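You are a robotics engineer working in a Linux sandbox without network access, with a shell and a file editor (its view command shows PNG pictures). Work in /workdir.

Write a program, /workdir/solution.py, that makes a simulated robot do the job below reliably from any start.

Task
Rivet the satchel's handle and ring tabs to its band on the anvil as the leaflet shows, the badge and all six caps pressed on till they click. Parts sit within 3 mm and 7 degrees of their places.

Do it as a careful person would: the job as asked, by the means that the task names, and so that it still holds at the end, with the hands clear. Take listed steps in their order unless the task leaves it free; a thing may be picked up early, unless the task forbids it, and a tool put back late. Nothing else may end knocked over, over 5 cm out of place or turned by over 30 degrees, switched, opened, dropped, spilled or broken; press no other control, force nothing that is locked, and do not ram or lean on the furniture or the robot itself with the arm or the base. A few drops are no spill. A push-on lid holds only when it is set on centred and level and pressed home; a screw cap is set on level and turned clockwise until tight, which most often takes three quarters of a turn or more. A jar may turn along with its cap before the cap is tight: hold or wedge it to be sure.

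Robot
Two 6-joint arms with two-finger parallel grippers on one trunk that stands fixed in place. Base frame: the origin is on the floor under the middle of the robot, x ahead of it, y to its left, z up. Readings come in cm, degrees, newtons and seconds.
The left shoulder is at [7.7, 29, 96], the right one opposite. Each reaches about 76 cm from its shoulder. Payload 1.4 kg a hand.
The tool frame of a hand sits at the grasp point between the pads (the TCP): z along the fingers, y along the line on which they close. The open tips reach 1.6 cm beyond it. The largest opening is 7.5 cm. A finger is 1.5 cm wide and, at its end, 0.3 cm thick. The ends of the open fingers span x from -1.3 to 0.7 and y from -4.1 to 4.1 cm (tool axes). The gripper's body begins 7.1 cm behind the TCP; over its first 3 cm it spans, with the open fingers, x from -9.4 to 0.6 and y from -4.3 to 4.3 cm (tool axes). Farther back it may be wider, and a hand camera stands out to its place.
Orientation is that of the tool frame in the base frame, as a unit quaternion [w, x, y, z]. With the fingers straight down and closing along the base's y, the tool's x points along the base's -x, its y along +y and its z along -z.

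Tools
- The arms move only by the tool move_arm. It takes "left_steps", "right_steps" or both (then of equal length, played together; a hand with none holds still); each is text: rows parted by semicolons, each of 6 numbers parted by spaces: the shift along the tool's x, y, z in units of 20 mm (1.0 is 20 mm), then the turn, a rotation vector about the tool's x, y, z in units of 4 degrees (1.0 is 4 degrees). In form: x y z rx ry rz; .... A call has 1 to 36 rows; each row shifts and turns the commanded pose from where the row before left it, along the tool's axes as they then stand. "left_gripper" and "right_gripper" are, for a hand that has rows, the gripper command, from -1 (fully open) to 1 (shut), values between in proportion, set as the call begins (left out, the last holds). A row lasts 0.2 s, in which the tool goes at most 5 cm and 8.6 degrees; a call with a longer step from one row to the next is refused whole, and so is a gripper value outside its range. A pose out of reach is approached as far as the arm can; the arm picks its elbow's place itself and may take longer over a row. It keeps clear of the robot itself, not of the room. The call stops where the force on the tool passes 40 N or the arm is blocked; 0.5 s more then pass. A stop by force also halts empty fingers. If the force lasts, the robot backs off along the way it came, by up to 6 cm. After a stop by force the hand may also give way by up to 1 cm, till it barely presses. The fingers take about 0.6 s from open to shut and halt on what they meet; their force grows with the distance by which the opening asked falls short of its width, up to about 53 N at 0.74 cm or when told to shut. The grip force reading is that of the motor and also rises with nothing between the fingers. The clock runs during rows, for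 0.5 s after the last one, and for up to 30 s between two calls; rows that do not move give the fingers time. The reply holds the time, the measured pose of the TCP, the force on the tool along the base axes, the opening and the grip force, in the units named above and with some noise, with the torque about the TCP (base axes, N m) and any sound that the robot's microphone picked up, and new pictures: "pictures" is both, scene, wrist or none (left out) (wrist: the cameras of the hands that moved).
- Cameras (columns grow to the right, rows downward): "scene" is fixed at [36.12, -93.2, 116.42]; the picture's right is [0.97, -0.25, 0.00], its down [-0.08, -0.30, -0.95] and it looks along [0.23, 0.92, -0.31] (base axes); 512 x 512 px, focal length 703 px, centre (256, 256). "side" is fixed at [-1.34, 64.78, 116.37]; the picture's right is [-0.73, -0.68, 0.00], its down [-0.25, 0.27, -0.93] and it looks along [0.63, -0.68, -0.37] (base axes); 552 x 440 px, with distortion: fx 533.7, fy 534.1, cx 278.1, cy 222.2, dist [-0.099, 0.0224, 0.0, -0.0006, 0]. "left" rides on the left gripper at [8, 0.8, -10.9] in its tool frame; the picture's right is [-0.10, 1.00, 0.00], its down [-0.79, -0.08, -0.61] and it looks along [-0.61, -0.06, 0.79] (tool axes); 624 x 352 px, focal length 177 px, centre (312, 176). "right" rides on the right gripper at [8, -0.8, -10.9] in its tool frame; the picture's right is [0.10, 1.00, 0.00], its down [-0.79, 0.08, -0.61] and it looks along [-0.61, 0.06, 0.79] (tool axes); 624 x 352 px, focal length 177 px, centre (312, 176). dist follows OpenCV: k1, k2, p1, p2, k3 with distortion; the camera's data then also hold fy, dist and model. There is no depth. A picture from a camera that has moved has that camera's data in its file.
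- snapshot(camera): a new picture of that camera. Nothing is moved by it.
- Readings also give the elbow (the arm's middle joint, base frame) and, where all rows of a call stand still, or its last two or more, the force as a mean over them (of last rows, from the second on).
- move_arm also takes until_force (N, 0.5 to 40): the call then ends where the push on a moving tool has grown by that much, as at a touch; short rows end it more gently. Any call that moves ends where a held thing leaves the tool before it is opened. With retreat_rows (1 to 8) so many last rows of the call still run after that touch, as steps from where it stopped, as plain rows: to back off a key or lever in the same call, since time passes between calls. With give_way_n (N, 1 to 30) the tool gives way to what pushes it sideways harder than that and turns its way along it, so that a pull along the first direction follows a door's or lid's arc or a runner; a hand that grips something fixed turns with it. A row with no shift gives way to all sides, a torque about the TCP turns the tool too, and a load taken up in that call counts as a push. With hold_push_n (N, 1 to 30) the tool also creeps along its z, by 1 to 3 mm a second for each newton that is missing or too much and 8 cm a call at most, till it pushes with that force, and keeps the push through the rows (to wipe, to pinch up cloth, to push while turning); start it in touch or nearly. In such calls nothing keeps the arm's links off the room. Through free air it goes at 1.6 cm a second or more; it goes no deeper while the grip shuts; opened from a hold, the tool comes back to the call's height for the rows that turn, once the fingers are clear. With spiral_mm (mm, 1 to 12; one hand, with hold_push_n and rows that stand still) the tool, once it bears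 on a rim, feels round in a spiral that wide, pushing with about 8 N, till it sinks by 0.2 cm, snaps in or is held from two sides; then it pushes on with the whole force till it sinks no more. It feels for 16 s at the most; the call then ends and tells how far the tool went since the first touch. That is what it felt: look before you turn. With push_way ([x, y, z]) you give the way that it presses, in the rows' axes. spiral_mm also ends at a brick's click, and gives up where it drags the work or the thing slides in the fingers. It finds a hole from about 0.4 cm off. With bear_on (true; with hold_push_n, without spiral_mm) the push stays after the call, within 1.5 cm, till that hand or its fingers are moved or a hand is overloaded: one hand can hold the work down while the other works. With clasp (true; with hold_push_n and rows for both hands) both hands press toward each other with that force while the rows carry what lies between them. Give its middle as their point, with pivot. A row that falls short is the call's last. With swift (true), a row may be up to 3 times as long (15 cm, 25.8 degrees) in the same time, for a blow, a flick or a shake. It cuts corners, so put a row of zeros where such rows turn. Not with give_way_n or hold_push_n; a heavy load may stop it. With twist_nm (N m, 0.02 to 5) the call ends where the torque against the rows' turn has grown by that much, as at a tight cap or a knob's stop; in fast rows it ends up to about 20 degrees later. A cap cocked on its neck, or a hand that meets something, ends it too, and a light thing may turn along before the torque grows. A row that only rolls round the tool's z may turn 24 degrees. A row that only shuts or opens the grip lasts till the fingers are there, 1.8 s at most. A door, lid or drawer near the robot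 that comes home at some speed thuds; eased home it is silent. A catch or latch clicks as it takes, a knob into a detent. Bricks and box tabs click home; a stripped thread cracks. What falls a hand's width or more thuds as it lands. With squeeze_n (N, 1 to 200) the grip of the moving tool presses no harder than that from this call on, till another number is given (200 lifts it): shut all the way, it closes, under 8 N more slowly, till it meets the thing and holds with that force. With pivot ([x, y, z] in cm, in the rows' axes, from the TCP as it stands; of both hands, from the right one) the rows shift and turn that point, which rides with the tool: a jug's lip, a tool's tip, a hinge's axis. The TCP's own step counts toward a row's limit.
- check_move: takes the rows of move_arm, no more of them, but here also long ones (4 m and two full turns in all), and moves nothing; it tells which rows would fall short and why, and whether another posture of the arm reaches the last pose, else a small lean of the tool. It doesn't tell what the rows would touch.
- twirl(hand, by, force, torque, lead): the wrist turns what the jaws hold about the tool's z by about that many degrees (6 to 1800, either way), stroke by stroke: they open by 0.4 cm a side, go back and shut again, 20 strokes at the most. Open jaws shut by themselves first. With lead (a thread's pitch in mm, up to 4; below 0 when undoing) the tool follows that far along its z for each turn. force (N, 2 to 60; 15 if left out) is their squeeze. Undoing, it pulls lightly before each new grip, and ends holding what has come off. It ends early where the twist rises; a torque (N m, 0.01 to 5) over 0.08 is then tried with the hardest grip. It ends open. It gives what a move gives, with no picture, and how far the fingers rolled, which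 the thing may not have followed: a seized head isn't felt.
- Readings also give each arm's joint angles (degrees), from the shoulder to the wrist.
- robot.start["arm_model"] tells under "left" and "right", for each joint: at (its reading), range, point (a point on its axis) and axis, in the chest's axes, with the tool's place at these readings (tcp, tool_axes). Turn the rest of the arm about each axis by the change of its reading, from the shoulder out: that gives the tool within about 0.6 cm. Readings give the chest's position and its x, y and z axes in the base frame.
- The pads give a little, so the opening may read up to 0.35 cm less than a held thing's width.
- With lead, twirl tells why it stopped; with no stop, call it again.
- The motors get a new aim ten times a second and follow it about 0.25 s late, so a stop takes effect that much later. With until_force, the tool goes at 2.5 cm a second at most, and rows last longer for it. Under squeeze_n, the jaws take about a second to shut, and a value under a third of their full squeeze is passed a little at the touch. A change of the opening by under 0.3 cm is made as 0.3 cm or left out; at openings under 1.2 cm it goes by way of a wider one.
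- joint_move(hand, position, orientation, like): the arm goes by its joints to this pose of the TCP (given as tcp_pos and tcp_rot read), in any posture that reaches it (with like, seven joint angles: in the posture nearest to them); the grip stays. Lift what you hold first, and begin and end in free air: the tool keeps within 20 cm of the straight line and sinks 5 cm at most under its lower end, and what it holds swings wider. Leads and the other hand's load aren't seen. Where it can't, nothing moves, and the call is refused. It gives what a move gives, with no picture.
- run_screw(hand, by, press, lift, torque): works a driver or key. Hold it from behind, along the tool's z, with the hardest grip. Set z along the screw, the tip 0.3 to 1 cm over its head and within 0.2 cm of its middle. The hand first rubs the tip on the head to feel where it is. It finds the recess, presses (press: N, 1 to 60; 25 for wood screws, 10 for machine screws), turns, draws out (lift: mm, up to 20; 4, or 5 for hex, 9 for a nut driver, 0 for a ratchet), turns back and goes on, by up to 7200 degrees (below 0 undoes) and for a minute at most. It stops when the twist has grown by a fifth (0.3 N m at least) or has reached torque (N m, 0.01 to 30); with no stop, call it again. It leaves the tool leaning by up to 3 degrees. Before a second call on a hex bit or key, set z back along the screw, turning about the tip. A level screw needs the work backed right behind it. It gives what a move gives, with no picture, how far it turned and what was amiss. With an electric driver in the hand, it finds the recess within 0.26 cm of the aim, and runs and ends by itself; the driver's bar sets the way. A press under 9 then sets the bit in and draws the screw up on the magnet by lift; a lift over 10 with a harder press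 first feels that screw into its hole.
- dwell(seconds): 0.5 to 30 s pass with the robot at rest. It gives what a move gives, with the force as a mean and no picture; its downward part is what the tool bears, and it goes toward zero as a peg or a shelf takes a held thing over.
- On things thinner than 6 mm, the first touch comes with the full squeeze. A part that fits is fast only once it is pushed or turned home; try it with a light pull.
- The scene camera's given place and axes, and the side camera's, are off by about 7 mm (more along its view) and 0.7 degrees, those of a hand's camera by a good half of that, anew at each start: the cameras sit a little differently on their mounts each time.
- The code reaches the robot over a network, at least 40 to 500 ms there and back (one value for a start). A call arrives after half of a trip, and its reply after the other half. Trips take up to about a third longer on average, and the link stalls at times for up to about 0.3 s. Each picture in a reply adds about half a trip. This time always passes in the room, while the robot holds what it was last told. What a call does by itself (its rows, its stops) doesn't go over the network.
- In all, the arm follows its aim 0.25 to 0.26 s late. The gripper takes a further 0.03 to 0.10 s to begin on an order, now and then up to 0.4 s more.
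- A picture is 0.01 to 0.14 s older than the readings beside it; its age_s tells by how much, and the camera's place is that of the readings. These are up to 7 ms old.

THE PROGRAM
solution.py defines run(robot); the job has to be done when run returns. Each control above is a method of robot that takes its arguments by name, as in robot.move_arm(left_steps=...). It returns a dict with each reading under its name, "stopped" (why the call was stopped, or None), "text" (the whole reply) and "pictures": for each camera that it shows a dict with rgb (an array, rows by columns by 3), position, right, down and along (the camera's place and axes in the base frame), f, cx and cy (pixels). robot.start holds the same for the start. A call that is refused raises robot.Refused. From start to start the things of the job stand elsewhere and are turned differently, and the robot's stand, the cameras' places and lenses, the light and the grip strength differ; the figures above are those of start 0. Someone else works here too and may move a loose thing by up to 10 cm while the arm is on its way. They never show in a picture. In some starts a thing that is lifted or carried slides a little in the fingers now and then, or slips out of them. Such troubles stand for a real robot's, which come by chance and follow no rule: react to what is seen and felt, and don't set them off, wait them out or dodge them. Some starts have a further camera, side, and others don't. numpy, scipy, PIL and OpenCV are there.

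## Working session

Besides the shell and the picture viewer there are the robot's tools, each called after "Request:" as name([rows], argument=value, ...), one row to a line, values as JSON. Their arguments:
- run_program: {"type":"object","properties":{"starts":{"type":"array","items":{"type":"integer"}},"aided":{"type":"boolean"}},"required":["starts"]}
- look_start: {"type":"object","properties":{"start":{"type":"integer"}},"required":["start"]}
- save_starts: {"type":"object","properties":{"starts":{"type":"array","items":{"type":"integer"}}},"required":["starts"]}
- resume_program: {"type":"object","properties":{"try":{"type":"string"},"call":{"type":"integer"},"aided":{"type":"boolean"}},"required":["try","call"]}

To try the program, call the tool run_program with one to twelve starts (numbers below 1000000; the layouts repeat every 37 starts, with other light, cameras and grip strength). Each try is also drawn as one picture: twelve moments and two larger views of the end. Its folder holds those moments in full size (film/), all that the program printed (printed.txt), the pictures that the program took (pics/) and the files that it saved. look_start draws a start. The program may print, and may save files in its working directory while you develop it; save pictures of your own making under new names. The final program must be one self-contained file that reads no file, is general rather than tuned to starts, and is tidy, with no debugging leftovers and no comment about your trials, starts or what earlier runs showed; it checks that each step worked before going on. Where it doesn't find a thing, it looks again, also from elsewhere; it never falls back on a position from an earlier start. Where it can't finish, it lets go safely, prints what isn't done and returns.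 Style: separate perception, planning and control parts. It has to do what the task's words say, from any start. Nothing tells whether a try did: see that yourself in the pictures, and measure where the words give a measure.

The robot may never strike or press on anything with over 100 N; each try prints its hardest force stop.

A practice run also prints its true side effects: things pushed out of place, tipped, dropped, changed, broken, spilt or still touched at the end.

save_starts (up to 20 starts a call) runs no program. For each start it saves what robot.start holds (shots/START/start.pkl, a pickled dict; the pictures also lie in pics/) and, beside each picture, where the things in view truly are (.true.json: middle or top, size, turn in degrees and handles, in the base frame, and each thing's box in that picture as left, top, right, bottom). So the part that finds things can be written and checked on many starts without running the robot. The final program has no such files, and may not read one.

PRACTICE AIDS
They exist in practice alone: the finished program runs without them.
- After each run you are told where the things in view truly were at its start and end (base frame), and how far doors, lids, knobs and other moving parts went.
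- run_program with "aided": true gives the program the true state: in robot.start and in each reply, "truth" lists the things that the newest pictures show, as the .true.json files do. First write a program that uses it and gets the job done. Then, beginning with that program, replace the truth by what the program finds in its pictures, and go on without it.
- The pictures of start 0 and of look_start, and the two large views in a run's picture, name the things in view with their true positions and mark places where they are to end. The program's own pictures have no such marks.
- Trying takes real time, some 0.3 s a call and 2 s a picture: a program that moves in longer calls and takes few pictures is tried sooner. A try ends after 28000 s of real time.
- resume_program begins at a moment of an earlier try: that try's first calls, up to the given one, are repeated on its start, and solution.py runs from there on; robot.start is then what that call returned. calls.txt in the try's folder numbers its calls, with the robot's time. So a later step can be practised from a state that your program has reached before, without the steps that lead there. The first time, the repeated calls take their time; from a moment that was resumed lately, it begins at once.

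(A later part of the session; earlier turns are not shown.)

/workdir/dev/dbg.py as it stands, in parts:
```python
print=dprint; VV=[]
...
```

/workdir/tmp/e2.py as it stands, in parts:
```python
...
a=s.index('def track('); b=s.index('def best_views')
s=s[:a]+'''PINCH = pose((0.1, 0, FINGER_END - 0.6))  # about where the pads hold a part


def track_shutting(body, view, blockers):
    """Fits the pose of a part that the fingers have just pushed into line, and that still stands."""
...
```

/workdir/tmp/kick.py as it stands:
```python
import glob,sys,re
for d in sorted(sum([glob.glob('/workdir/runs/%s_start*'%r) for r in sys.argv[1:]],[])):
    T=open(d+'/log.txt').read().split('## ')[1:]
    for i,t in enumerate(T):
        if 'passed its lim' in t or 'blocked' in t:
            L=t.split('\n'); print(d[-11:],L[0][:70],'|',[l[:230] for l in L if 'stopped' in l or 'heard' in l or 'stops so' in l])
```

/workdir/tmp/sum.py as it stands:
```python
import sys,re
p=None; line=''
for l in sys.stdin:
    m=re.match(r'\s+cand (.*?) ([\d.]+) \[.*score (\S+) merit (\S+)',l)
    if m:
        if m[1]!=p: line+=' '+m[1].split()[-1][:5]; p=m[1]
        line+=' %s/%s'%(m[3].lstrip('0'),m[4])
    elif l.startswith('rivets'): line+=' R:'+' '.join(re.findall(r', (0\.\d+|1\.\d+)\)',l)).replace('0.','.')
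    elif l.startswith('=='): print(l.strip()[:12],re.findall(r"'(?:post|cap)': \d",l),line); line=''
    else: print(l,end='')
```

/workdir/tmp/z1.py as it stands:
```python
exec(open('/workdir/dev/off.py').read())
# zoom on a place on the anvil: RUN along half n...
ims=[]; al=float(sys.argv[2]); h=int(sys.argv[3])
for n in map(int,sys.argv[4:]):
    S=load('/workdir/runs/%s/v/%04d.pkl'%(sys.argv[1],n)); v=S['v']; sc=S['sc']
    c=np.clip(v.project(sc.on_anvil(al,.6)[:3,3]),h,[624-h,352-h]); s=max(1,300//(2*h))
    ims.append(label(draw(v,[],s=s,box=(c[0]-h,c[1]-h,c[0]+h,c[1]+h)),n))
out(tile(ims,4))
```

```bash
cd /workdir && grep -c "passed its" runs/0[34]*/log.txt | grep -v ":0"; grep -h "passed its" runs/045_start10/log.txt runs/045_start3/log.txt | cut -c1-600; sed -i "s/'passed its lim' in t/'passed its' in t/" tmp/kick.py; python3 tmp/kick.py 038 039 040 041 042 043 044 045 | cut -c1-300
```

```text
runs/040_start0/log.txt:1
runs/040_start1/log.txt:1
runs/040_start13/log.txt:2
runs/040_start16/log.txt:1
runs/040_start5/log.txt:2
runs/042_start16/log.txt:1
runs/042_start2/log.txt:1
runs/042_start5/log.txt:1
runs/045_start10/log.txt:1
runs/045_start3/log.txt:2
stopped in row 1 (right hand): the force on the tool passed its limit at 40 N (the readings are from after the stop); the commanded pose is now the measured one
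stopped in row 12 (left hand): the force on the tool passed its limit at 40 N (the readings are from after the stop); the commanded pose is now the measured one
stopped in row 2 (left hand): the force on the tool passed its limit at 40 N (the readings are from after the stop); the commanded pose is now the measured one
/040_start0 402 move_arm {'pictures': 'wrist'}  | ['stops so far: 1, the hardest at 40 N', 'stopped in row 11 (right hand): the force on the tool passed its limit at 40 N (the readings are from after the stop); the commanded pose is now the measured one']
/040_start0 407 move_arm {'squeeze_n': 200}  | ['stops so far: 2, the hardest at 40 N', 'stopped in row 12 (right hand): the arm was blocked; the commanded pose is now the measured one']
/040_start0 444 move_arm {'squeeze_n': 200}  | ['stops so far: 3, the hardest at 40 N', 'stopped in row 12 (right hand): the arm was blocked (hand on something outside); the commanded pose is now the measured one']
/040_start0 573 move_arm {'squeeze_n': 200}  | ['stops so far: 4, the hardest at 40 N', 'stopped in row 11 (right hand): the arm was blocked (hand on something outside); the commanded pose is now the measured one']
/040_start0 659 move_arm {'squeeze_n': 200}  | ['stops so far: 5, the hardest at 40 N', 'stopped in row 12 (right hand): the arm was blocked; the commanded pose is now the measured one']
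/040_start0 676 move_arm {'squeeze_n': 200}  | ['stops so far: 6, the hardest at 40 N', 'stopped in row 12 (right hand): the arm was blocked; the commanded pose is now the measured one']
/040_start1 375 move_arm {}  | ['stops so far: 1, the hardest at 40 N', 'stopped in row 2 (left hand): the force on the tool passed its limit at 40 N (the readings are from after the stop); the commanded pose is now the measured one']
040_start13 354 move_arm {}  | ['stops so far: 1, the hardest at 40 N', 'stopped in row 14 (left hand): the force on the tool passed its limit at 40 N (the readings are from after the stop); the commanded pose is now the measured one']
040_start13 364 move_arm {'pictures': 'wrist'}  | ['stops so far: 2, the hardest at 40 N', 'stopped in row 10 (left hand): the force on the tool passed its limit at 40 N (the readings are from after the stop); the commanded pose is now the measured one']
040_start16 203 move_arm {'right_gripper': -0.33333333333333326, 'pictures': 'wris | ['stops so far: 1', "stopped in row 23 (right hand): the arm was blocked (arm near the robot's body); the commanded pose is now the measured one"]
040_start16 294 move_arm {}  | ['stops so far: 2, the hardest at 40 N', 'stopped in row 3 (right hand): the force on the tool passed its limit at 40 N (the readings are from after the stop); the commanded pose is now the measured one']
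/040_start4 339 move_arm {'squeeze_n': 200}  | ['stops so far: 1', 'stopped in row 11 (right hand): the arm was blocked; the commanded pose is now the measured one']
/040_start5 400 move_arm {}  | ['stops so far: 1, the hardest at 40 N', 'stopped in row 12 (left hand): the force on the tool passed its limit at 40 N (the readings are from after the stop); the commanded pose is now the measured one']
/040_start5 439 move_arm {}  | ['stops so far: 2, the hardest at 41 N', 'stopped in row 14 (left hand): the force on the tool passed its limit at 41 N (the readings are from after the stop); the commanded pose is now the measured one']Traceback (most recent call last):
  File "/workdir/tmp/kick.py", line 3, in <module>
    T=open(d+'/log.txt').read().split('## ')[1:]
      ~~~~^^^^^^^^^^^^^^
FileNotFoundError: [Errno 2] No such file or directory: '/workdir/runs/041_start0/log.txt'
```

```bash
cd /workdir && python3 tmp/z1.py 045_start10 0 50 298 300 301 306 308 310 313 && python3 - <<'E'
from PIL import Image
print(Image.open('/workdir/tmp/a.png').size)
E
```

```text
(1204, 602)
```

View /workdir/tmp/a.png

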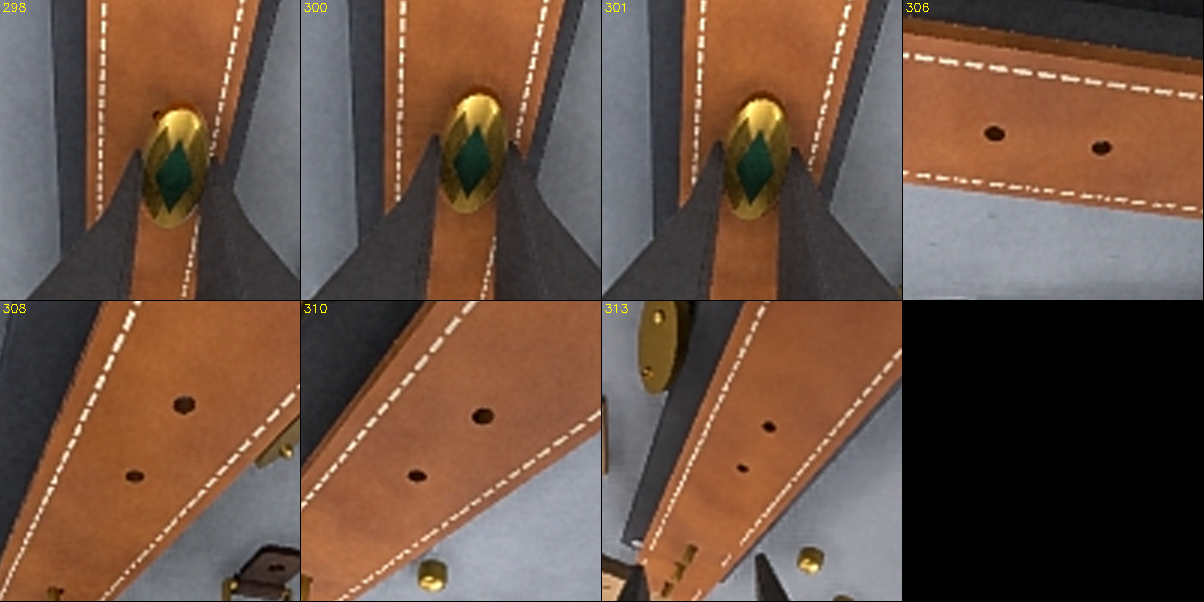

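```bash
cd /workdir && for r in 040_start0 040_start1 040_start13 040_start16 040_start5 042_start16 042_start2 042_start5 045_start3; do echo "=== $r"; grep -n -B7 -A2 "passed its" runs/$r/dev.txt | grep -v "in hand" | cut -c1-200 | head -24; done
```

```text
=== 040_start0
195- seen q 1.00 [ 0.05  0.03  0.   -0.    0.   -0.24] [1.0] None
196- at grasp q 1.00 err [-0.12 -0.01  0.   -0.27  0.17 -0.17] [-0.15 -0.2   0.33]
197- shut w 1.67 of 1.76 []
202:   dab [-0.06  0.21  0.54] [ 0.6 -0.3  0.2] j [ 0.05 -0.69  0.44 -0.11 -0.36 -0.03] stopped in row 11 (right hand): the force on the tool passed its limit at 40 N (the readings are from after the 
203-   levelled [-0.03  0.6  -0.25] None
204-   dab [-0.12  0.03 -0.7 ] [ 0.2 -0.2  3.4] j [ 0.1   0.94 -0.29 -0.15  0.08 -0.  ]
=== 040_start1
229-   dab [-0.2  -0.08 -0.02] [-1.1  0.   2.9] j [-0.   -0.08  0.28 -0.07 -0.42  0.06]
230-   levelled [0.   0.01 0.02] None
231-   dab [ 0.18  0.1  -0.02] [-0.8  0.8  2.4] j [-0.38 -0.02  0.05 -0.3  -0.29 -0.06]
232-   dab [0.15 0.05 0.  ] [ 1.2 -0.3  4. ] j [-0.26 -0.28  0.46 -0.71 -0.2  -0.04]
233-   dab [ 0.13  0.07 -0.01] [-0.1  0.1  2.7] j [-0.25 -0.33  0.59 -0.77 -0.2  -0.19]
234:   dab [ 0.24 -0.14  0.28] [-0.1  0.3 -0.2] j [-0.06 -0.24 -0.32  0.01 -0.09 -0.03] stopped in row 2 (left hand): the force on the tool passed its limit at 40 N (the readings are from after the st
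235-   dab [ 0.09  0.16 -0.02] [ 0.5 -0.2  4.5] j [-0.31 -0.16  0.33 -0.35 -0.14 -0.12]
236-   dab [-0.08  0.13 -0.01] [-0.2  0.3  3.4] j [-0.13 -0.31  0.58 -0.34 -0.11 -0.03]
=== 040_start13
215-   dab [ 0.02  0.05 -0.01] [-0.4  0.4  2.8] j [-0.09 -0.3   0.61 -0.63 -0.08 -0.05]
218-   dab [-0.18  0.12 -0.01] [0.  0.3 2. ] j [ 0.05  0.01  0.1   0.42 -0.1  -0.21]
219-   levelled [0.   0.01 0.01] None
220-   dab [0.25 0.13 0.02] [0.9 0.2 3.1] j [-0.36  0.29 -0.57  0.32 -0.1  -0.04]
221-   dab [0.22 0.01 0.02] [-0.7  0.2  1.8] j [-0.18  0.05 -0.11 -0.28 -0.01  0.02]
222:   dab [-0.05  0.06  0.12] [-0.3 -0.7  0.3] j [-0.02 -0.26  0.19  0.01  0.08  0.46] stopped in row 14 (left hand): the force on the tool passed its limit at 40 N (the readings are from after the s
223-   dab [ 0.06 -0.21 -0.02] [-0.   0.5  3. ] j [ 0.14 -0.03  0.15 -0.53 -0.14 -0.23]
224-   dab [ 0.21  0.06 -0.03] [ 0.9 -0.4  3.8] j [-0.17 -0.1   0.29 -0.6   0.06 -0.42]
225-   dab [ 0.   -0.09 -0.04] [0.1 0.4 4.6] j [ 0.12  0.14 -0.15 -0.01  0.06 -0.01]
226-   dab [-0.    0.   -0.02] [0.4 0.1 3.2] j [ 0.06 -0.23  0.48 -0.51  0.12 -0.1 ]
227-   dab [ 0.03  0.01 -0.01] [-0.8  1.1  2.9] j [-0.02 -0.08  0.19 -0.22  0.01 -0.18]
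230:   dab [ 1.14 -0.2   1.41] [-1.5 -0.3  0.6] j [-0.06 -1.65  0.01 -0.93  0.78 -0.41] stopped in row 10 (left hand): the force on the tool passed its limit at 40 N (the readings are from after the s
231-   levelled [-0.   -0.49 -0.43] None
232-   dab [-1.4   0.66 -1.24] [-0.7  0.4  2.9] j [ 0.08  0.53  2.1  -0.16 -0.39  0.55]
=== 040_start16
=== 040_start5
236-   dab [-0.3   0.27 -0.08] [-1.3  0.   5. ] j [ 0.05 -0.43  0.89  0.21  0.14 -0.03]
237-   levelled [ 0.02 -0.    0.  ] None
238-   dab [-1.79  1.69  0.16] [-17.3   5.8  17. ] j [ 0.96 -2.35  1.11  6.77  4.41 -2.16]
239-   dab [-1.56  1.18  0.11] [-21.9   7.   21.2] j [ 1.51 -0.9  -3.31 12.13  4.98 -3.33]
240-   dab [-1.74  1.15  0.16] [-23.9   7.   23. ] j [ 1.88 -0.36 -5.77 16.35  5.76 -3.88]
241-   dab [-1.6   0.86  0.18] [-25.4   7.2  24.2] j [ 2.04  0.29 -7.81 18.64  5.64 -4.31]
242-   dab [-1.48  1.12  0.23] [-26.    7.6  24.2] j [ 1.89  0.69 -9.1  20.42  6.06 -4.73]
243:   dab [-2.46  1.74  0.27] [-0.1  0.3  0.1] j [  1.84   0.18 -10.72  27.09   5.51  -5.26] stopped in row 12 (left hand): the force on the tool passed its limit at 40 N (the readings are from after
244-   dab [ 1.2  -1.36 -0.25] [-0.1 -0.   1.7] j [ 0.06  2.69 -3.54 -1.16 -1.07  1.43]
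245-  DABS badge left 23
--
274-   dab [-0.19  0.22 -0.07] [-1.3 -0.3  6.2] j [-0.02 -0.31  0.53  0.41 -0.16 -0.06]
275-   levelled [ 0.02 -0.    0.  ] None
276-   dab [-1.94  1.78 -0.06] [-16.8   5.8  17. ] j [ 0.88 -2.3   1.06  7.5   4.22 -1.61]
277-   dab [-1.68  1.58 -0.03] [-20.8   6.9  20.6] j [ 1.21 -1.03 -3.24 13.03  4.89 -3.26]
278-   dab [-1.84  1.56  0.04] [-25.    8.2  24. ] j [ 1.7  -0.26 -6.18 17.72  6.09 -4.19]
279-   dab [-1.71  1.32  0.07] [-27.1   8.2  25.6] j [ 1.93  0.59 -8.77 20.78  6.45 -4.39]
280:   dab [-2.38  2.33  0.13] [-0.7  1.3  0.8] j [  1.8    0.4  -10.03  25.99   7.45  -5.  ] stopped in row 14 (left hand): the force on the tool passed its limit at 41 N (the readings are from after
281-   dab [ 0.97 -1.56 -0.26] [-0.5  0.2  1.4] j [ 0.28  2.51 -3.59 -0.48 -1.39  1.19]
282-  DABS badge left 22
=== 042_start16
325-   dab [-0.04  0.03 -0.  ] seen [-0.11  0.17 -0.   -0.11  0.08  0.23] h 77.43 [ 0.8 -1.1  4.4]
326-  MAP 16 True 0.284 -0.084 -2.8 -0.016 -0.00 [36.68  3.86]
328-   dab [-0.03  0.08  0.01] seen [-0.14  0.21 -0.01 -0.08  0.43 -0.19] h 77.44 [ 0.  -0.6  4.6]
329-  MAP 17 True 0.306 -0.238 -0.2 -0.006 -0.01 [36.69  3.86]
331:   dab [ 0.16 -0.19  0.47] seen [ 0.04 -0.08  0.42 -0.84 -0.31 -0.94] h 77.90 [-0.2 -4.3 21. ] stopped in row 15 (left hand): the force on the tool passed its limit at 40 N (the readings are from 
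332-  MAP 18 False 0.072 -0.195 2.1 0.452 0.42 [36.93  3.72]
=== 042_start2
348-   dab [-0.04  0.02 -0.24] seen [-0.06  0.09 -0.12 -0.23  0.07  0.38] h 77.25 [-1.1  0.7  2.4]
349-   levelled [0.01 0.12 0.15] None
351-   dab [ 0.14  0.06 -0.07] seen [ 0.07  0.1  -0.07 -0.2   0.13  0.35] h 77.38 [ 0.4 -0.7  4. ]
352-  MAP 0 True 0.035 -0.042 0.3 -0.069 -0.07 [46.49  8.85]
354:   dab [ 0.01 -0.22  1.19] seen [-0.16 -0.45  1.28 -0.57 -0.41  0.12] h 78.65 [-1.5  0.5  1.3] stopped in row 2 (left hand): the force on the tool passed its limit at 40 N (the readings are from a
355-  MAP 1 False -0.448 -0.162 0.1 1.197 1.28 [46.49  8.85]
=== 042_start5
284-   dab [-0.01  0.04 -0.07] seen [-0.    0.05 -0.11 -0.11 -0.18  0.02] h 77.26 [-1.6  0.9  3.7]
285-  MAP 12 True -0.154 -0.008 0.0 -0.144 -0.11 [56.59  3.88]
287-   dab [ 0.05  0.05 -0.06] seen [ 0.07  0.03 -0.09 -0.36 -0.16 -0.  ] h 77.26 [-0.1 -0.6  3. ]
288-  MAP 13 True -0.198 -0.015 -0.0 -0.140 -0.09 [56.54  3.96]
290:   dab [ 0.81 -0.31  1.49] seen [ 0.88 -0.55  1.68 -1.47 -2.55  0.11] h 78.82 [ 0.6 -0.1  0.2] stopped in row 20 (left hand): the force on the tool passed its limit at 44 N (the readings are from 
291-  MAP 14 False -0.999 -0.715 0.1 1.418 1.68 [56.54  3.96]
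=== 045_start3
199-   dab [-0.09 -0.13 -0.18] seen [-0.06 -0.04 -0.15  0.12  0.41 -0.  ] h 77.26 [-1.3  0.6  1.9]
200-   levelled [0.01 0.1  0.13] None
202-   dab [ 0.06 -0.04 -0.04] seen [ 0.06  0.01 -0.03  0.36  0.35 -0.3 ] h 77.39 [-0.8  0.6  2.6]
204-   dab [ 0.02 -0.03 -0.03] seen [ 0.01 -0.04 -0.03 -0.    0.04 -0.11] h 77.39 [ 0.6 -0.8  4. ]
206:   dab [ 0.81 -0.18  1.  ] seen [ 0.92 -0.15  1.    0.22 -1.81 -0.09] h 78.41 [ 0.1 -0.9 -0.3] stopped in row 12 (left hand): the force on the tool passed its limit at 40 N (the readings are from 
--
218-   dab [-0.05 -0.03 -0.03] seen [-0.05 -0.04  0.01 -0.14  0.01 -0.07] h 77.37 [-1.1 -0.1  3. ]
220-   dab [0.09 0.14 0.01] seen [ 0.08  0.13  0.01 -0.21 -0.29  0.09] h 77.40 [-0.8  0.1  2.5]
222-   dab [-0.03 -0.04  0.01] seen [-0.01 -0.02  0.01 -0.4  -0.22  0.09] h 77.40 [ 0.5 -0.1  4.2]
224:   dab [ 1.37 -0.53  1.72] seen [ 1.6  -0.53  1.95 -1.34 -3.57 -0.22] h 79.10 [-0.8  0.1  0.4] stopped in row 2 (left hand): the force on the tool passed its limit at 40 N (the readings are from a
```

```bash
cd /workdir && grep -n "LOST" runs/04*/dev.txt runs/037*/dev.txt | cut -c1-200; grep -n "TROUBLE\|PLAN\|RELAY\|EXAMINED\|TRAVEL\|LOST\|STEP\|STOCK" runs/045_start6/dev.txt | cut -c1-230 | sed -n 8,70p
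```

```text
runs/040_start2/dev.txt:157:LOST strip 0.0 [51.67 26.44 85.53] [] T [52.3, 30.2, 76.3] y-21 t5
runs/040_start4/dev.txt:288:LOST badge 0.51 [46.88 -8.04 81.29] [] None
runs/045_start3/dev.txt:127:LOST cap 0.0 [38.32 15.51 81.4 ] [] T [39.6, 15.0, 74.5] y-179 t0
runs/045_start6/dev.txt:251:LOST band 0.0 [40.8  35.72 85.49] [] T [39.5, 38.0, 76.2] y-12 t0
runs/045_start6/dev.txt:437:LOST cap 0.0 [56.3  -9.82 86.03] [] None
runs/045_start9/dev.txt:466:LOST cap 0.0 [54.62 12.76 88.13] [] T [47.6, 16.5, 78.0] y-41 t0
runs/037_start4/dev.txt:380:LOST cap 0.0 [ 33.94 -10.08  88.3 ] [] T [37.4, -11.5, 74.5] y109 t0
runs/037_start8/dev.txt:36:LOST post 0.0 [23.97 18.59 78.5 ] ['stopped in row 8 (left hand): the held thing left the tool; the commanded pose is now the measured one'] T [24.8, 18.2, 74.8] y165 t0
104:EXAMINED post [26.3  8.  74. ] t0 0.00 -> post [26.2  7.9 74. ] t0 0.95 T [26.6, 7.9, 74.8] y-146 t0
105:PLAN post at 7.5 cm from t post [26.2  7.9 74. ]->[42.3 21.5 76.4] left cost 0.0 tilt 5->5 az -60->30 at [ 0.2 -0.3  0.8]
123:STEP DONE the post at 12.1 cm from the anvil's middle call 221 real 551
124:PLAN post at -12.1 cm from post [45.9 -9.7 74. ]->[42.3  1.9 76.4] right cost 0.1 tilt 15->15 az 0->30 at [0.3 0.  0.9]
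156:PLAN post at -9.6 cm from  post [ 25.5 -18.1  74. ]->[42.3  4.4 76.4] right cost 0.6 tilt 10->10 az 30->150 at [0.1 0.  0.8]
160:TROUBLE a post is not where it should be call 266
163:STOCK band(39.6,38.0,76.0) strip(40.9,44.6,76.0) handle(57.0,12.6,74.0) badge(29.4,16.9,75.4) ring tab(35.6,7.4,74.0) ring tab(34.6,24.7,74.0) cap(46.3,9.9,74.0) cap(52.5,-7.1,73.9) post(40.5,22.6,74.8) cap(23.6,-5.6,74.0) cap
167:STEP DONE the post at 12.1 cm from the anvil's middle call 281 real 674
168:PLAN post at -9.6 cm from  post [ 26.5 -10.2  74. ]->[42.3  4.4 76.4] left cost 0.3 tilt 10->10 az -60->15 at [ 0.2 -0.3  0.9]
185:PLAN post at -7.5 cm from  post [40.5 22.6 74.8]->[42.3  6.5 76.4] left cost 13.5 tilt 45->45 az 0->30 at [0.2 0.  1.2]
225:STEP DONE the post at -12.1 cm from the anvil's middle call 357 real 842
226:PLAN strip at 0.0 cm from  strip [40.9 44.6 76. ]->[42.3 14.  76.6] left cost 0.5 tilt 5->5 az -12->-90 at [ 0.3  0.  -0.4]
241:  gleam 0.45  gleam 0.46  gleam 0.47  gleam 0.46  gleam 0.47  gleam 0.47  gleam 0.48  gleam 0.49  gleam 0.48  gleam 0.49  gleam 0.48  gleam 0.45STEP DONE the strip at 0.0 cm from the anvil's middle call 385 real 896
242:PLAN band at 0.0 cm from t band [39.6 38.  76. ]->[42.3 14.  76.8] left cost 0.0 tilt 5->5 az -11->-90 at [ 0.3  0.  -0.4]
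249:TRAVEL ['stopped in row 5 (left hand): the held thing left the tool; the commanded pose is now the measured one']
250:TROUBLE the left arm was stopped on its way call 394
251:LOST band 0.0 [40.8  35.72 85.49] [] T [39.5, 38.0, 76.2] y-12 t0
252:TROUBLE a band is not where it should be call 395
255:STOCK handle(57.0,12.6,74.0) badge(29.4,16.9,75.4) ring tab(35.6,7.4,74.0) ring tab(34.6,24.7,74.0) cap(46.3,9.9,74.0) cap(52.5,-7.1,73.9) cap(23.6,-5.6,74.0) cap(57.5,-9.5,74.0) cap(57.2,-13.6,73.9) cap(26.4,-0.5,74.0) band(3
256:PLAN band at 0.0 cm from t band [39.2 37.9 76. ]->[42.3 14.  76.8] left cost 0.0 tilt 5->5 az -12->-90 at [ 0.3  0.  -0.4]
270:STEP DONE the band at 0.0 cm from the anvil's middle call 429 real 986
271:PLAN badge at 0.0 cm from  badge [29.4 16.9 75.4]->[42.3 14.  77.2] left cost 2.5 tilt 0->0 az -62->-90 at [-0.3  0.   0.1]
295:STEP DONE the badge at 0.0 cm from the anvil's middle call 470 real 1099
296:PLAN ring tab at 12.1 cm f ring tab [35.6  7.4 74. ]->[42.3 26.1 77.1] left cost 0.0 tilt 5->5 az -135->-0 at [ 1.6 -0.1  1.7]
310:STEP DONE the ring tab at 12.1 cm from the anvil's middle call 496 real 1156
311:PLAN ring tab at -12.1 cm  ring tab [34.6 24.7 74. ]->[42.3  1.9 77.1] left cost 0.4 tilt 10->10 az -23->-0 at [1.6 0.1 1.7]
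325:STEP DONE the ring tab at -12.1 cm from the anvil's middle call 520 real 1215
326:PLAN handle at 0.0 cm from handle [57.  12.6 74. ]->[42.3 14.  77.1] left cost 0.6 tilt 16->16 az -122->-90 at [-0.1 -0.2  3.6]
340:STEP DONE the handle at 0.0 cm from the anvil's middle call 549 real 1286
341:PLAN cap at 12.1 cm from t cap [26.4 -0.5 74. ]->[42.3 26.1 77.6] left cost 1.6 tilt 0->0 az -60->-75 at [ 0.1 -0.2  0.1]
360:STEP DONE the cap at 12.1 cm from the anvil's middle call 584 real 1446
361:PLAN cap at 9.6 cm from th cap [23.6 -5.7 74. ]->[42.3 23.6 77.6] left cost 2.0 tilt 10->10 az -45->-120 at [ 0.1 -0.1  0.2]
380:STEP DONE the cap at 9.6 cm from the anvil's middle call 621 real 1630
381:PLAN cap at 7.5 cm from th cap [52.5 -7.1 73.9]->[42.3 21.5 77.6] left cost 3.1 tilt 35->35 az -60->-75 at [ 0.1 -0.2  0.5]
397:STEP DONE the cap at 7.5 cm from the anvil's middle call 649 real 1720
398:PLAN cap at -7.5 cm from t cap [ 57.2 -13.6  73.9]->[42.3  6.5 77.6] right cost 2.3 tilt 30->30 az -0->60 at [0.3 0.  0.5]
415:STEP DONE the cap at -7.5 cm from the anvil's middle call 684 real 1821
416:PLAN cap at -9.6 cm from t cap [57.5 -9.5 74. ]->[42.3  4.4 77.6] right cost 2.3 tilt 30->30 az 15->60 at [0.3 0.1 0.5]
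423:TROUBLE a cap is not where it should be call 701
426:STOCK cap(46.3,9.9,74.0) cap(57.1,-9.8,74.0)
427:PLAN cap at -9.6 cm from t cap [57.1 -9.8 74. ]->[42.3  4.4 77.6] right cost 2.3 tilt 30->30 az 15->60 at [0.3 0.1 0.5]
435:TRAVEL ['stopped in row 5 (right hand): the held thing left the tool; the commanded pose is now the measured one']
436:TROUBLE the right arm was stopped on its way call 727
437:LOST cap 0.0 [56.3  -9.82 86.03] [] None
438:TROUBLE a cap is not where it should be call 728
441:STOCK cap(46.3,9.9,74.0) cap(55.9,-10.2,75.0 t179)
442:EXAMINED cap [ 55.9 -10.2  75. ] t179 0.00 -> cap [ 55.9 -10.1  74.9] t179 0.98 None
443:PLAN cap at -9.6 cm from t cap [46.3  9.9 74. ]->[42.3  4.4 77.6] left cost 7.9 tilt 5->5 az -0->-120 at [0.2 0.  0.2]
460:STEP DONE the cap at -9.6 cm from the anvil's middle call 768 real 2037
461:RELAY cap [ 55.9 -10.1  74.9]->[26.3  6.  74.7] right cost 0.3 tilt 51->27 az 60->-30 at [ 0.3 -0.   0.3] tilt 180 -> 102
471:EXAMINED cap [26.3  6.2 74.7] t102 0.00 -> cap [26.4  6.1 74.7] t89 0.85 T [26.6, 6.4, 74.6] y-119 t90
472:RELAY cap [26.4  6.1 74.7]->[32.3  2.  74.6] right cost 1.0 tilt 9->9 az -39->105 at [0.4 0.  0.4] tilt 90 -> 90
482:EXAMINED cap [32.3  1.9 74.6] t89 0.00 -> cap [32.3  2.1 74.7] t89 0.89 T [32.9, 1.6, 74.6] y14 t90
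483:RELAY cap [32.3  2.1 74.7]->[26.3  6.  74.3] right cost 1.9 tilt 39->27 az 94->-30 at [ 0.  -0.   0.1] tilt 90 -> 24
493:EXAMINED cap [26.2  6.1 74.3] t24 0.00 -> cap [26.3  5.6 74.6] t90 0.89 T [27.1, 6.0, 74.5] y-167 t0
494:RELAY cap [26.3  5.6 74.6]->[26.3  6.  74.3] left cost 2.5 tilt 39->27 az -115->-15 at [0.  0.  0.1] tilt 90 -> 24
504:EXAMINED cap [26.1  6.  74.3] t24 0.00 -> cap [27.8  5.9 75. ] t179 0.85 T [28.2, 5.9, 74.5] y-137 t153
505:RELAY cap [27.8  5.9 75. ]->[34.3 10.  74.7] left cost 0.4 tilt 51->27 az -120->-135 at [0.3 0.  0.3] tilt 180 -> 102
515:EXAMINED cap [34.2 10.1 74.7] t102 0.00 -> cap [34.6 11.1 75. ] t179 1.14 None
516:TROUBLE no cap can be taken up call 922
517:RELAY cap [34.6 11.1 75. ]->[32.3 -0.  74.7] right cost 0.3 tilt 51->27 az 60->120 at [0.3 0.  0.3] tilt 180 -> 102
524:TROUBLE a cap is not where it should be call 936
527:STOCK cap(34.2,10.3,75.0 t179)
```

```bash
cd /workdir && cat dev/sum.py; cat tmp/s1.py; cat tmp/lg.py; ls tmp/*.py dev/*.py | tr '\n' ' '
```

```text
import sys,glob,re,collections
for d in sorted(glob.glob('/workdir/runs/%s_start*'%sys.argv[1]),key=lambda d:int(d.split('start')[1])):
    try: L=open(d+'/dev.txt').read().split('\n')
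    except Exception: print(d,'no log'); continue
    done=[l for l in L if l.startswith('STEP DONE')]
    dabs=' '.join(l.split()[1][0]+l.split()[-1] for l in L if 'DABS' in l)
    snaps=' '.join(('' if 'HELD' in l else 'tip')+l.split()[1][0]+('' if l.split()[2]=='True' else 'NO')+l.split()[3] for l in L if l.strip().startswith('SNAP'))
    print('==',d.split('_')[1],'steps',len(done),done[-1][done[-1].index('call'):] if done else '','| relays',sum(l.startswith('RELAY') for l in L),'lost',sum(l.startswith('LOST') for l in L),'refused',sum('  refused' in l for l in L),'| dabs',dabs,'| snaps',snaps)
    T=[l[8:].replace(' is not where it should be',' astray').replace(' call ','@')[:60] for l in L if l.startswith('TROUBLE')]
    if T: print('   ','; '.join(T))
    for l in L:
        if l.startswith(('Stopped','TRAVEL')) or 'Error' in l: print('   ',l[:200])
exec(open('/workdir/dev/off.py').read())
import sys
for d in sys.argv[1:]:
  for f in sorted(glob.glob('/workdir/runs/'+d+'/survey.pkl')):
    k=int(f.split('start')[1].split('/')[0]); S=load(f); sc=S['sc']; T=truth(k); V=S['V']
    names={v:k for k,v in _TN.items()}
    off=np.median([np.array(min([t for t in T if t['name']==_TN[b.shape.name]] or [dict(centre=[0,0,0])],key=lambda t:norm(np.array(t['centre'])-b.place))['centre'])-apply(b.pose,b.shape.middle) for b in sc.loose],0)
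    o=[]
    for b in sc.loose:
        c=apply(b.pose,b.shape.middle)+off; L=[t for t in T if t['name'] in names]; t=min(L,key=lambda t:norm(np.array(t['centre'])-c)); e=np.array(t['centre'])-c
        if norm(e)<2.5 and (norm(e[:2])>.45 or names[t['name']]!=b.shape.name or abs(t['tilt']-tilt_of(b.pose))>30): o.append('%s(%.0f,%.0f)t%d=%s t%d %s'%(b.shape.name,*c[:2],tilt_of(b.pose),names[t['name']],t['tilt'],e.round(1)))
    miss=['%s(%.0f,%.0f,%.1f)'%(names[t['name']],*t['centre']) for t in T if t['name'] in names and min(norm(apply(b.pose,b.shape.middle)+off-t['centre']) for b in sc.loose)>1.5]
    print(f.split('/')[3],'views',len(V),sum(v.eye.hand=='left' for v in V[20:]),'n',len(sc.loose),'off',off.round(1),'WRONG',o,'MISSING',miss)
    for e in {v.eye:0 for v in V}: print('    ',e.hand,e.errors.round(2),'slack',np.std([v.slack for v in V if v.eye is e],0).round(2))
import sys,re
d,lo,hi,hand=sys.argv[1],int(sys.argv[2]),int(sys.argv[3]),sys.argv[4]
T=open('/workdir/runs/%s/log.txt'%d).read().split('## ')[1:]
for t in T:
    n=int(t.split()[0])
    if lo<=n<=hi:
        L=t.split('\n'); g=lambda k:next((l.split(':',1)[1].strip() for l in L if l.startswith(k)),'')
        print(L[0][:90],'|',g('time_s'),g(hand+'_tcp_pos'),g(hand+'_ft_force'),g(hand+'_grip_width'),g(hand+'_grasp_force'),[l[:100] for l in L[1:] if l and not l.startswith(('left','right','chest','time','stops so'))])
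dev/asm.py dev/base.py dev/cal.py dev/closeups.py dev/dbg.py dev/dims.py dev/explore.py dev/harness.py dev/hop.py dev/kin.py dev/lint.py dev/mont.py dev/off.py dev/old_job.py dev/old_parts.py dev/rect.py dev/sfm.py dev/sub.py dev/sum.py dev/survey1.py dev/trunk.py dev/util.py dev/x1.py dev/x2.py dev/x3.py dev/x4.py dev/x5.py dev/x6.py dev/x7.py dev/x8.py dev/xlib.py tmp/a1.py tmp/a2.py tmp/a3.py tmp/a4.py tmp/a5.py tmp/a6.py tmp/a7.py tmp/a8.py tmp/a9.py tmp/an.py tmp/b1.py tmp/b2.py tmp/b3.py tmp/drift.py tmp/e1.py tmp/e2.py tmp/e3.py tmp/e4.py tmp/e5.py tmp/ex.py tmp/ex2.py tmp/ex3.py tmp/ex4.py tmp/ex5.py tmp/fd.py tmp/ff.py tmp/g1.py tmp/h1.py tmp/h2.py tmp/h3.py tmp/h4.py tmp/kick.py tmp/lay.py tmp/lay2.py tmp/lg.py tmp/lg2.py tmp/m1.py tmp/mk.py tmp/mk2.py tmp/mkH.py tmp/p1.py tmp/p2.py tmp/p3.py tmp/p4.py tmp/plan.py tmp/ps.py tmp/r1.py tmp/res.py tmp/rng.py tmp/s1.py tmp/sl.py tmp/sum.py tmp/t.py tmp/t1.py tmp/t2.py tmp/t3.py tmp/t4.py tmp/t5.py tmp/t6.py tmp/t7.py tmp/t8.py tmp/t9.py tmp/v.py tmp/z1.py 
```

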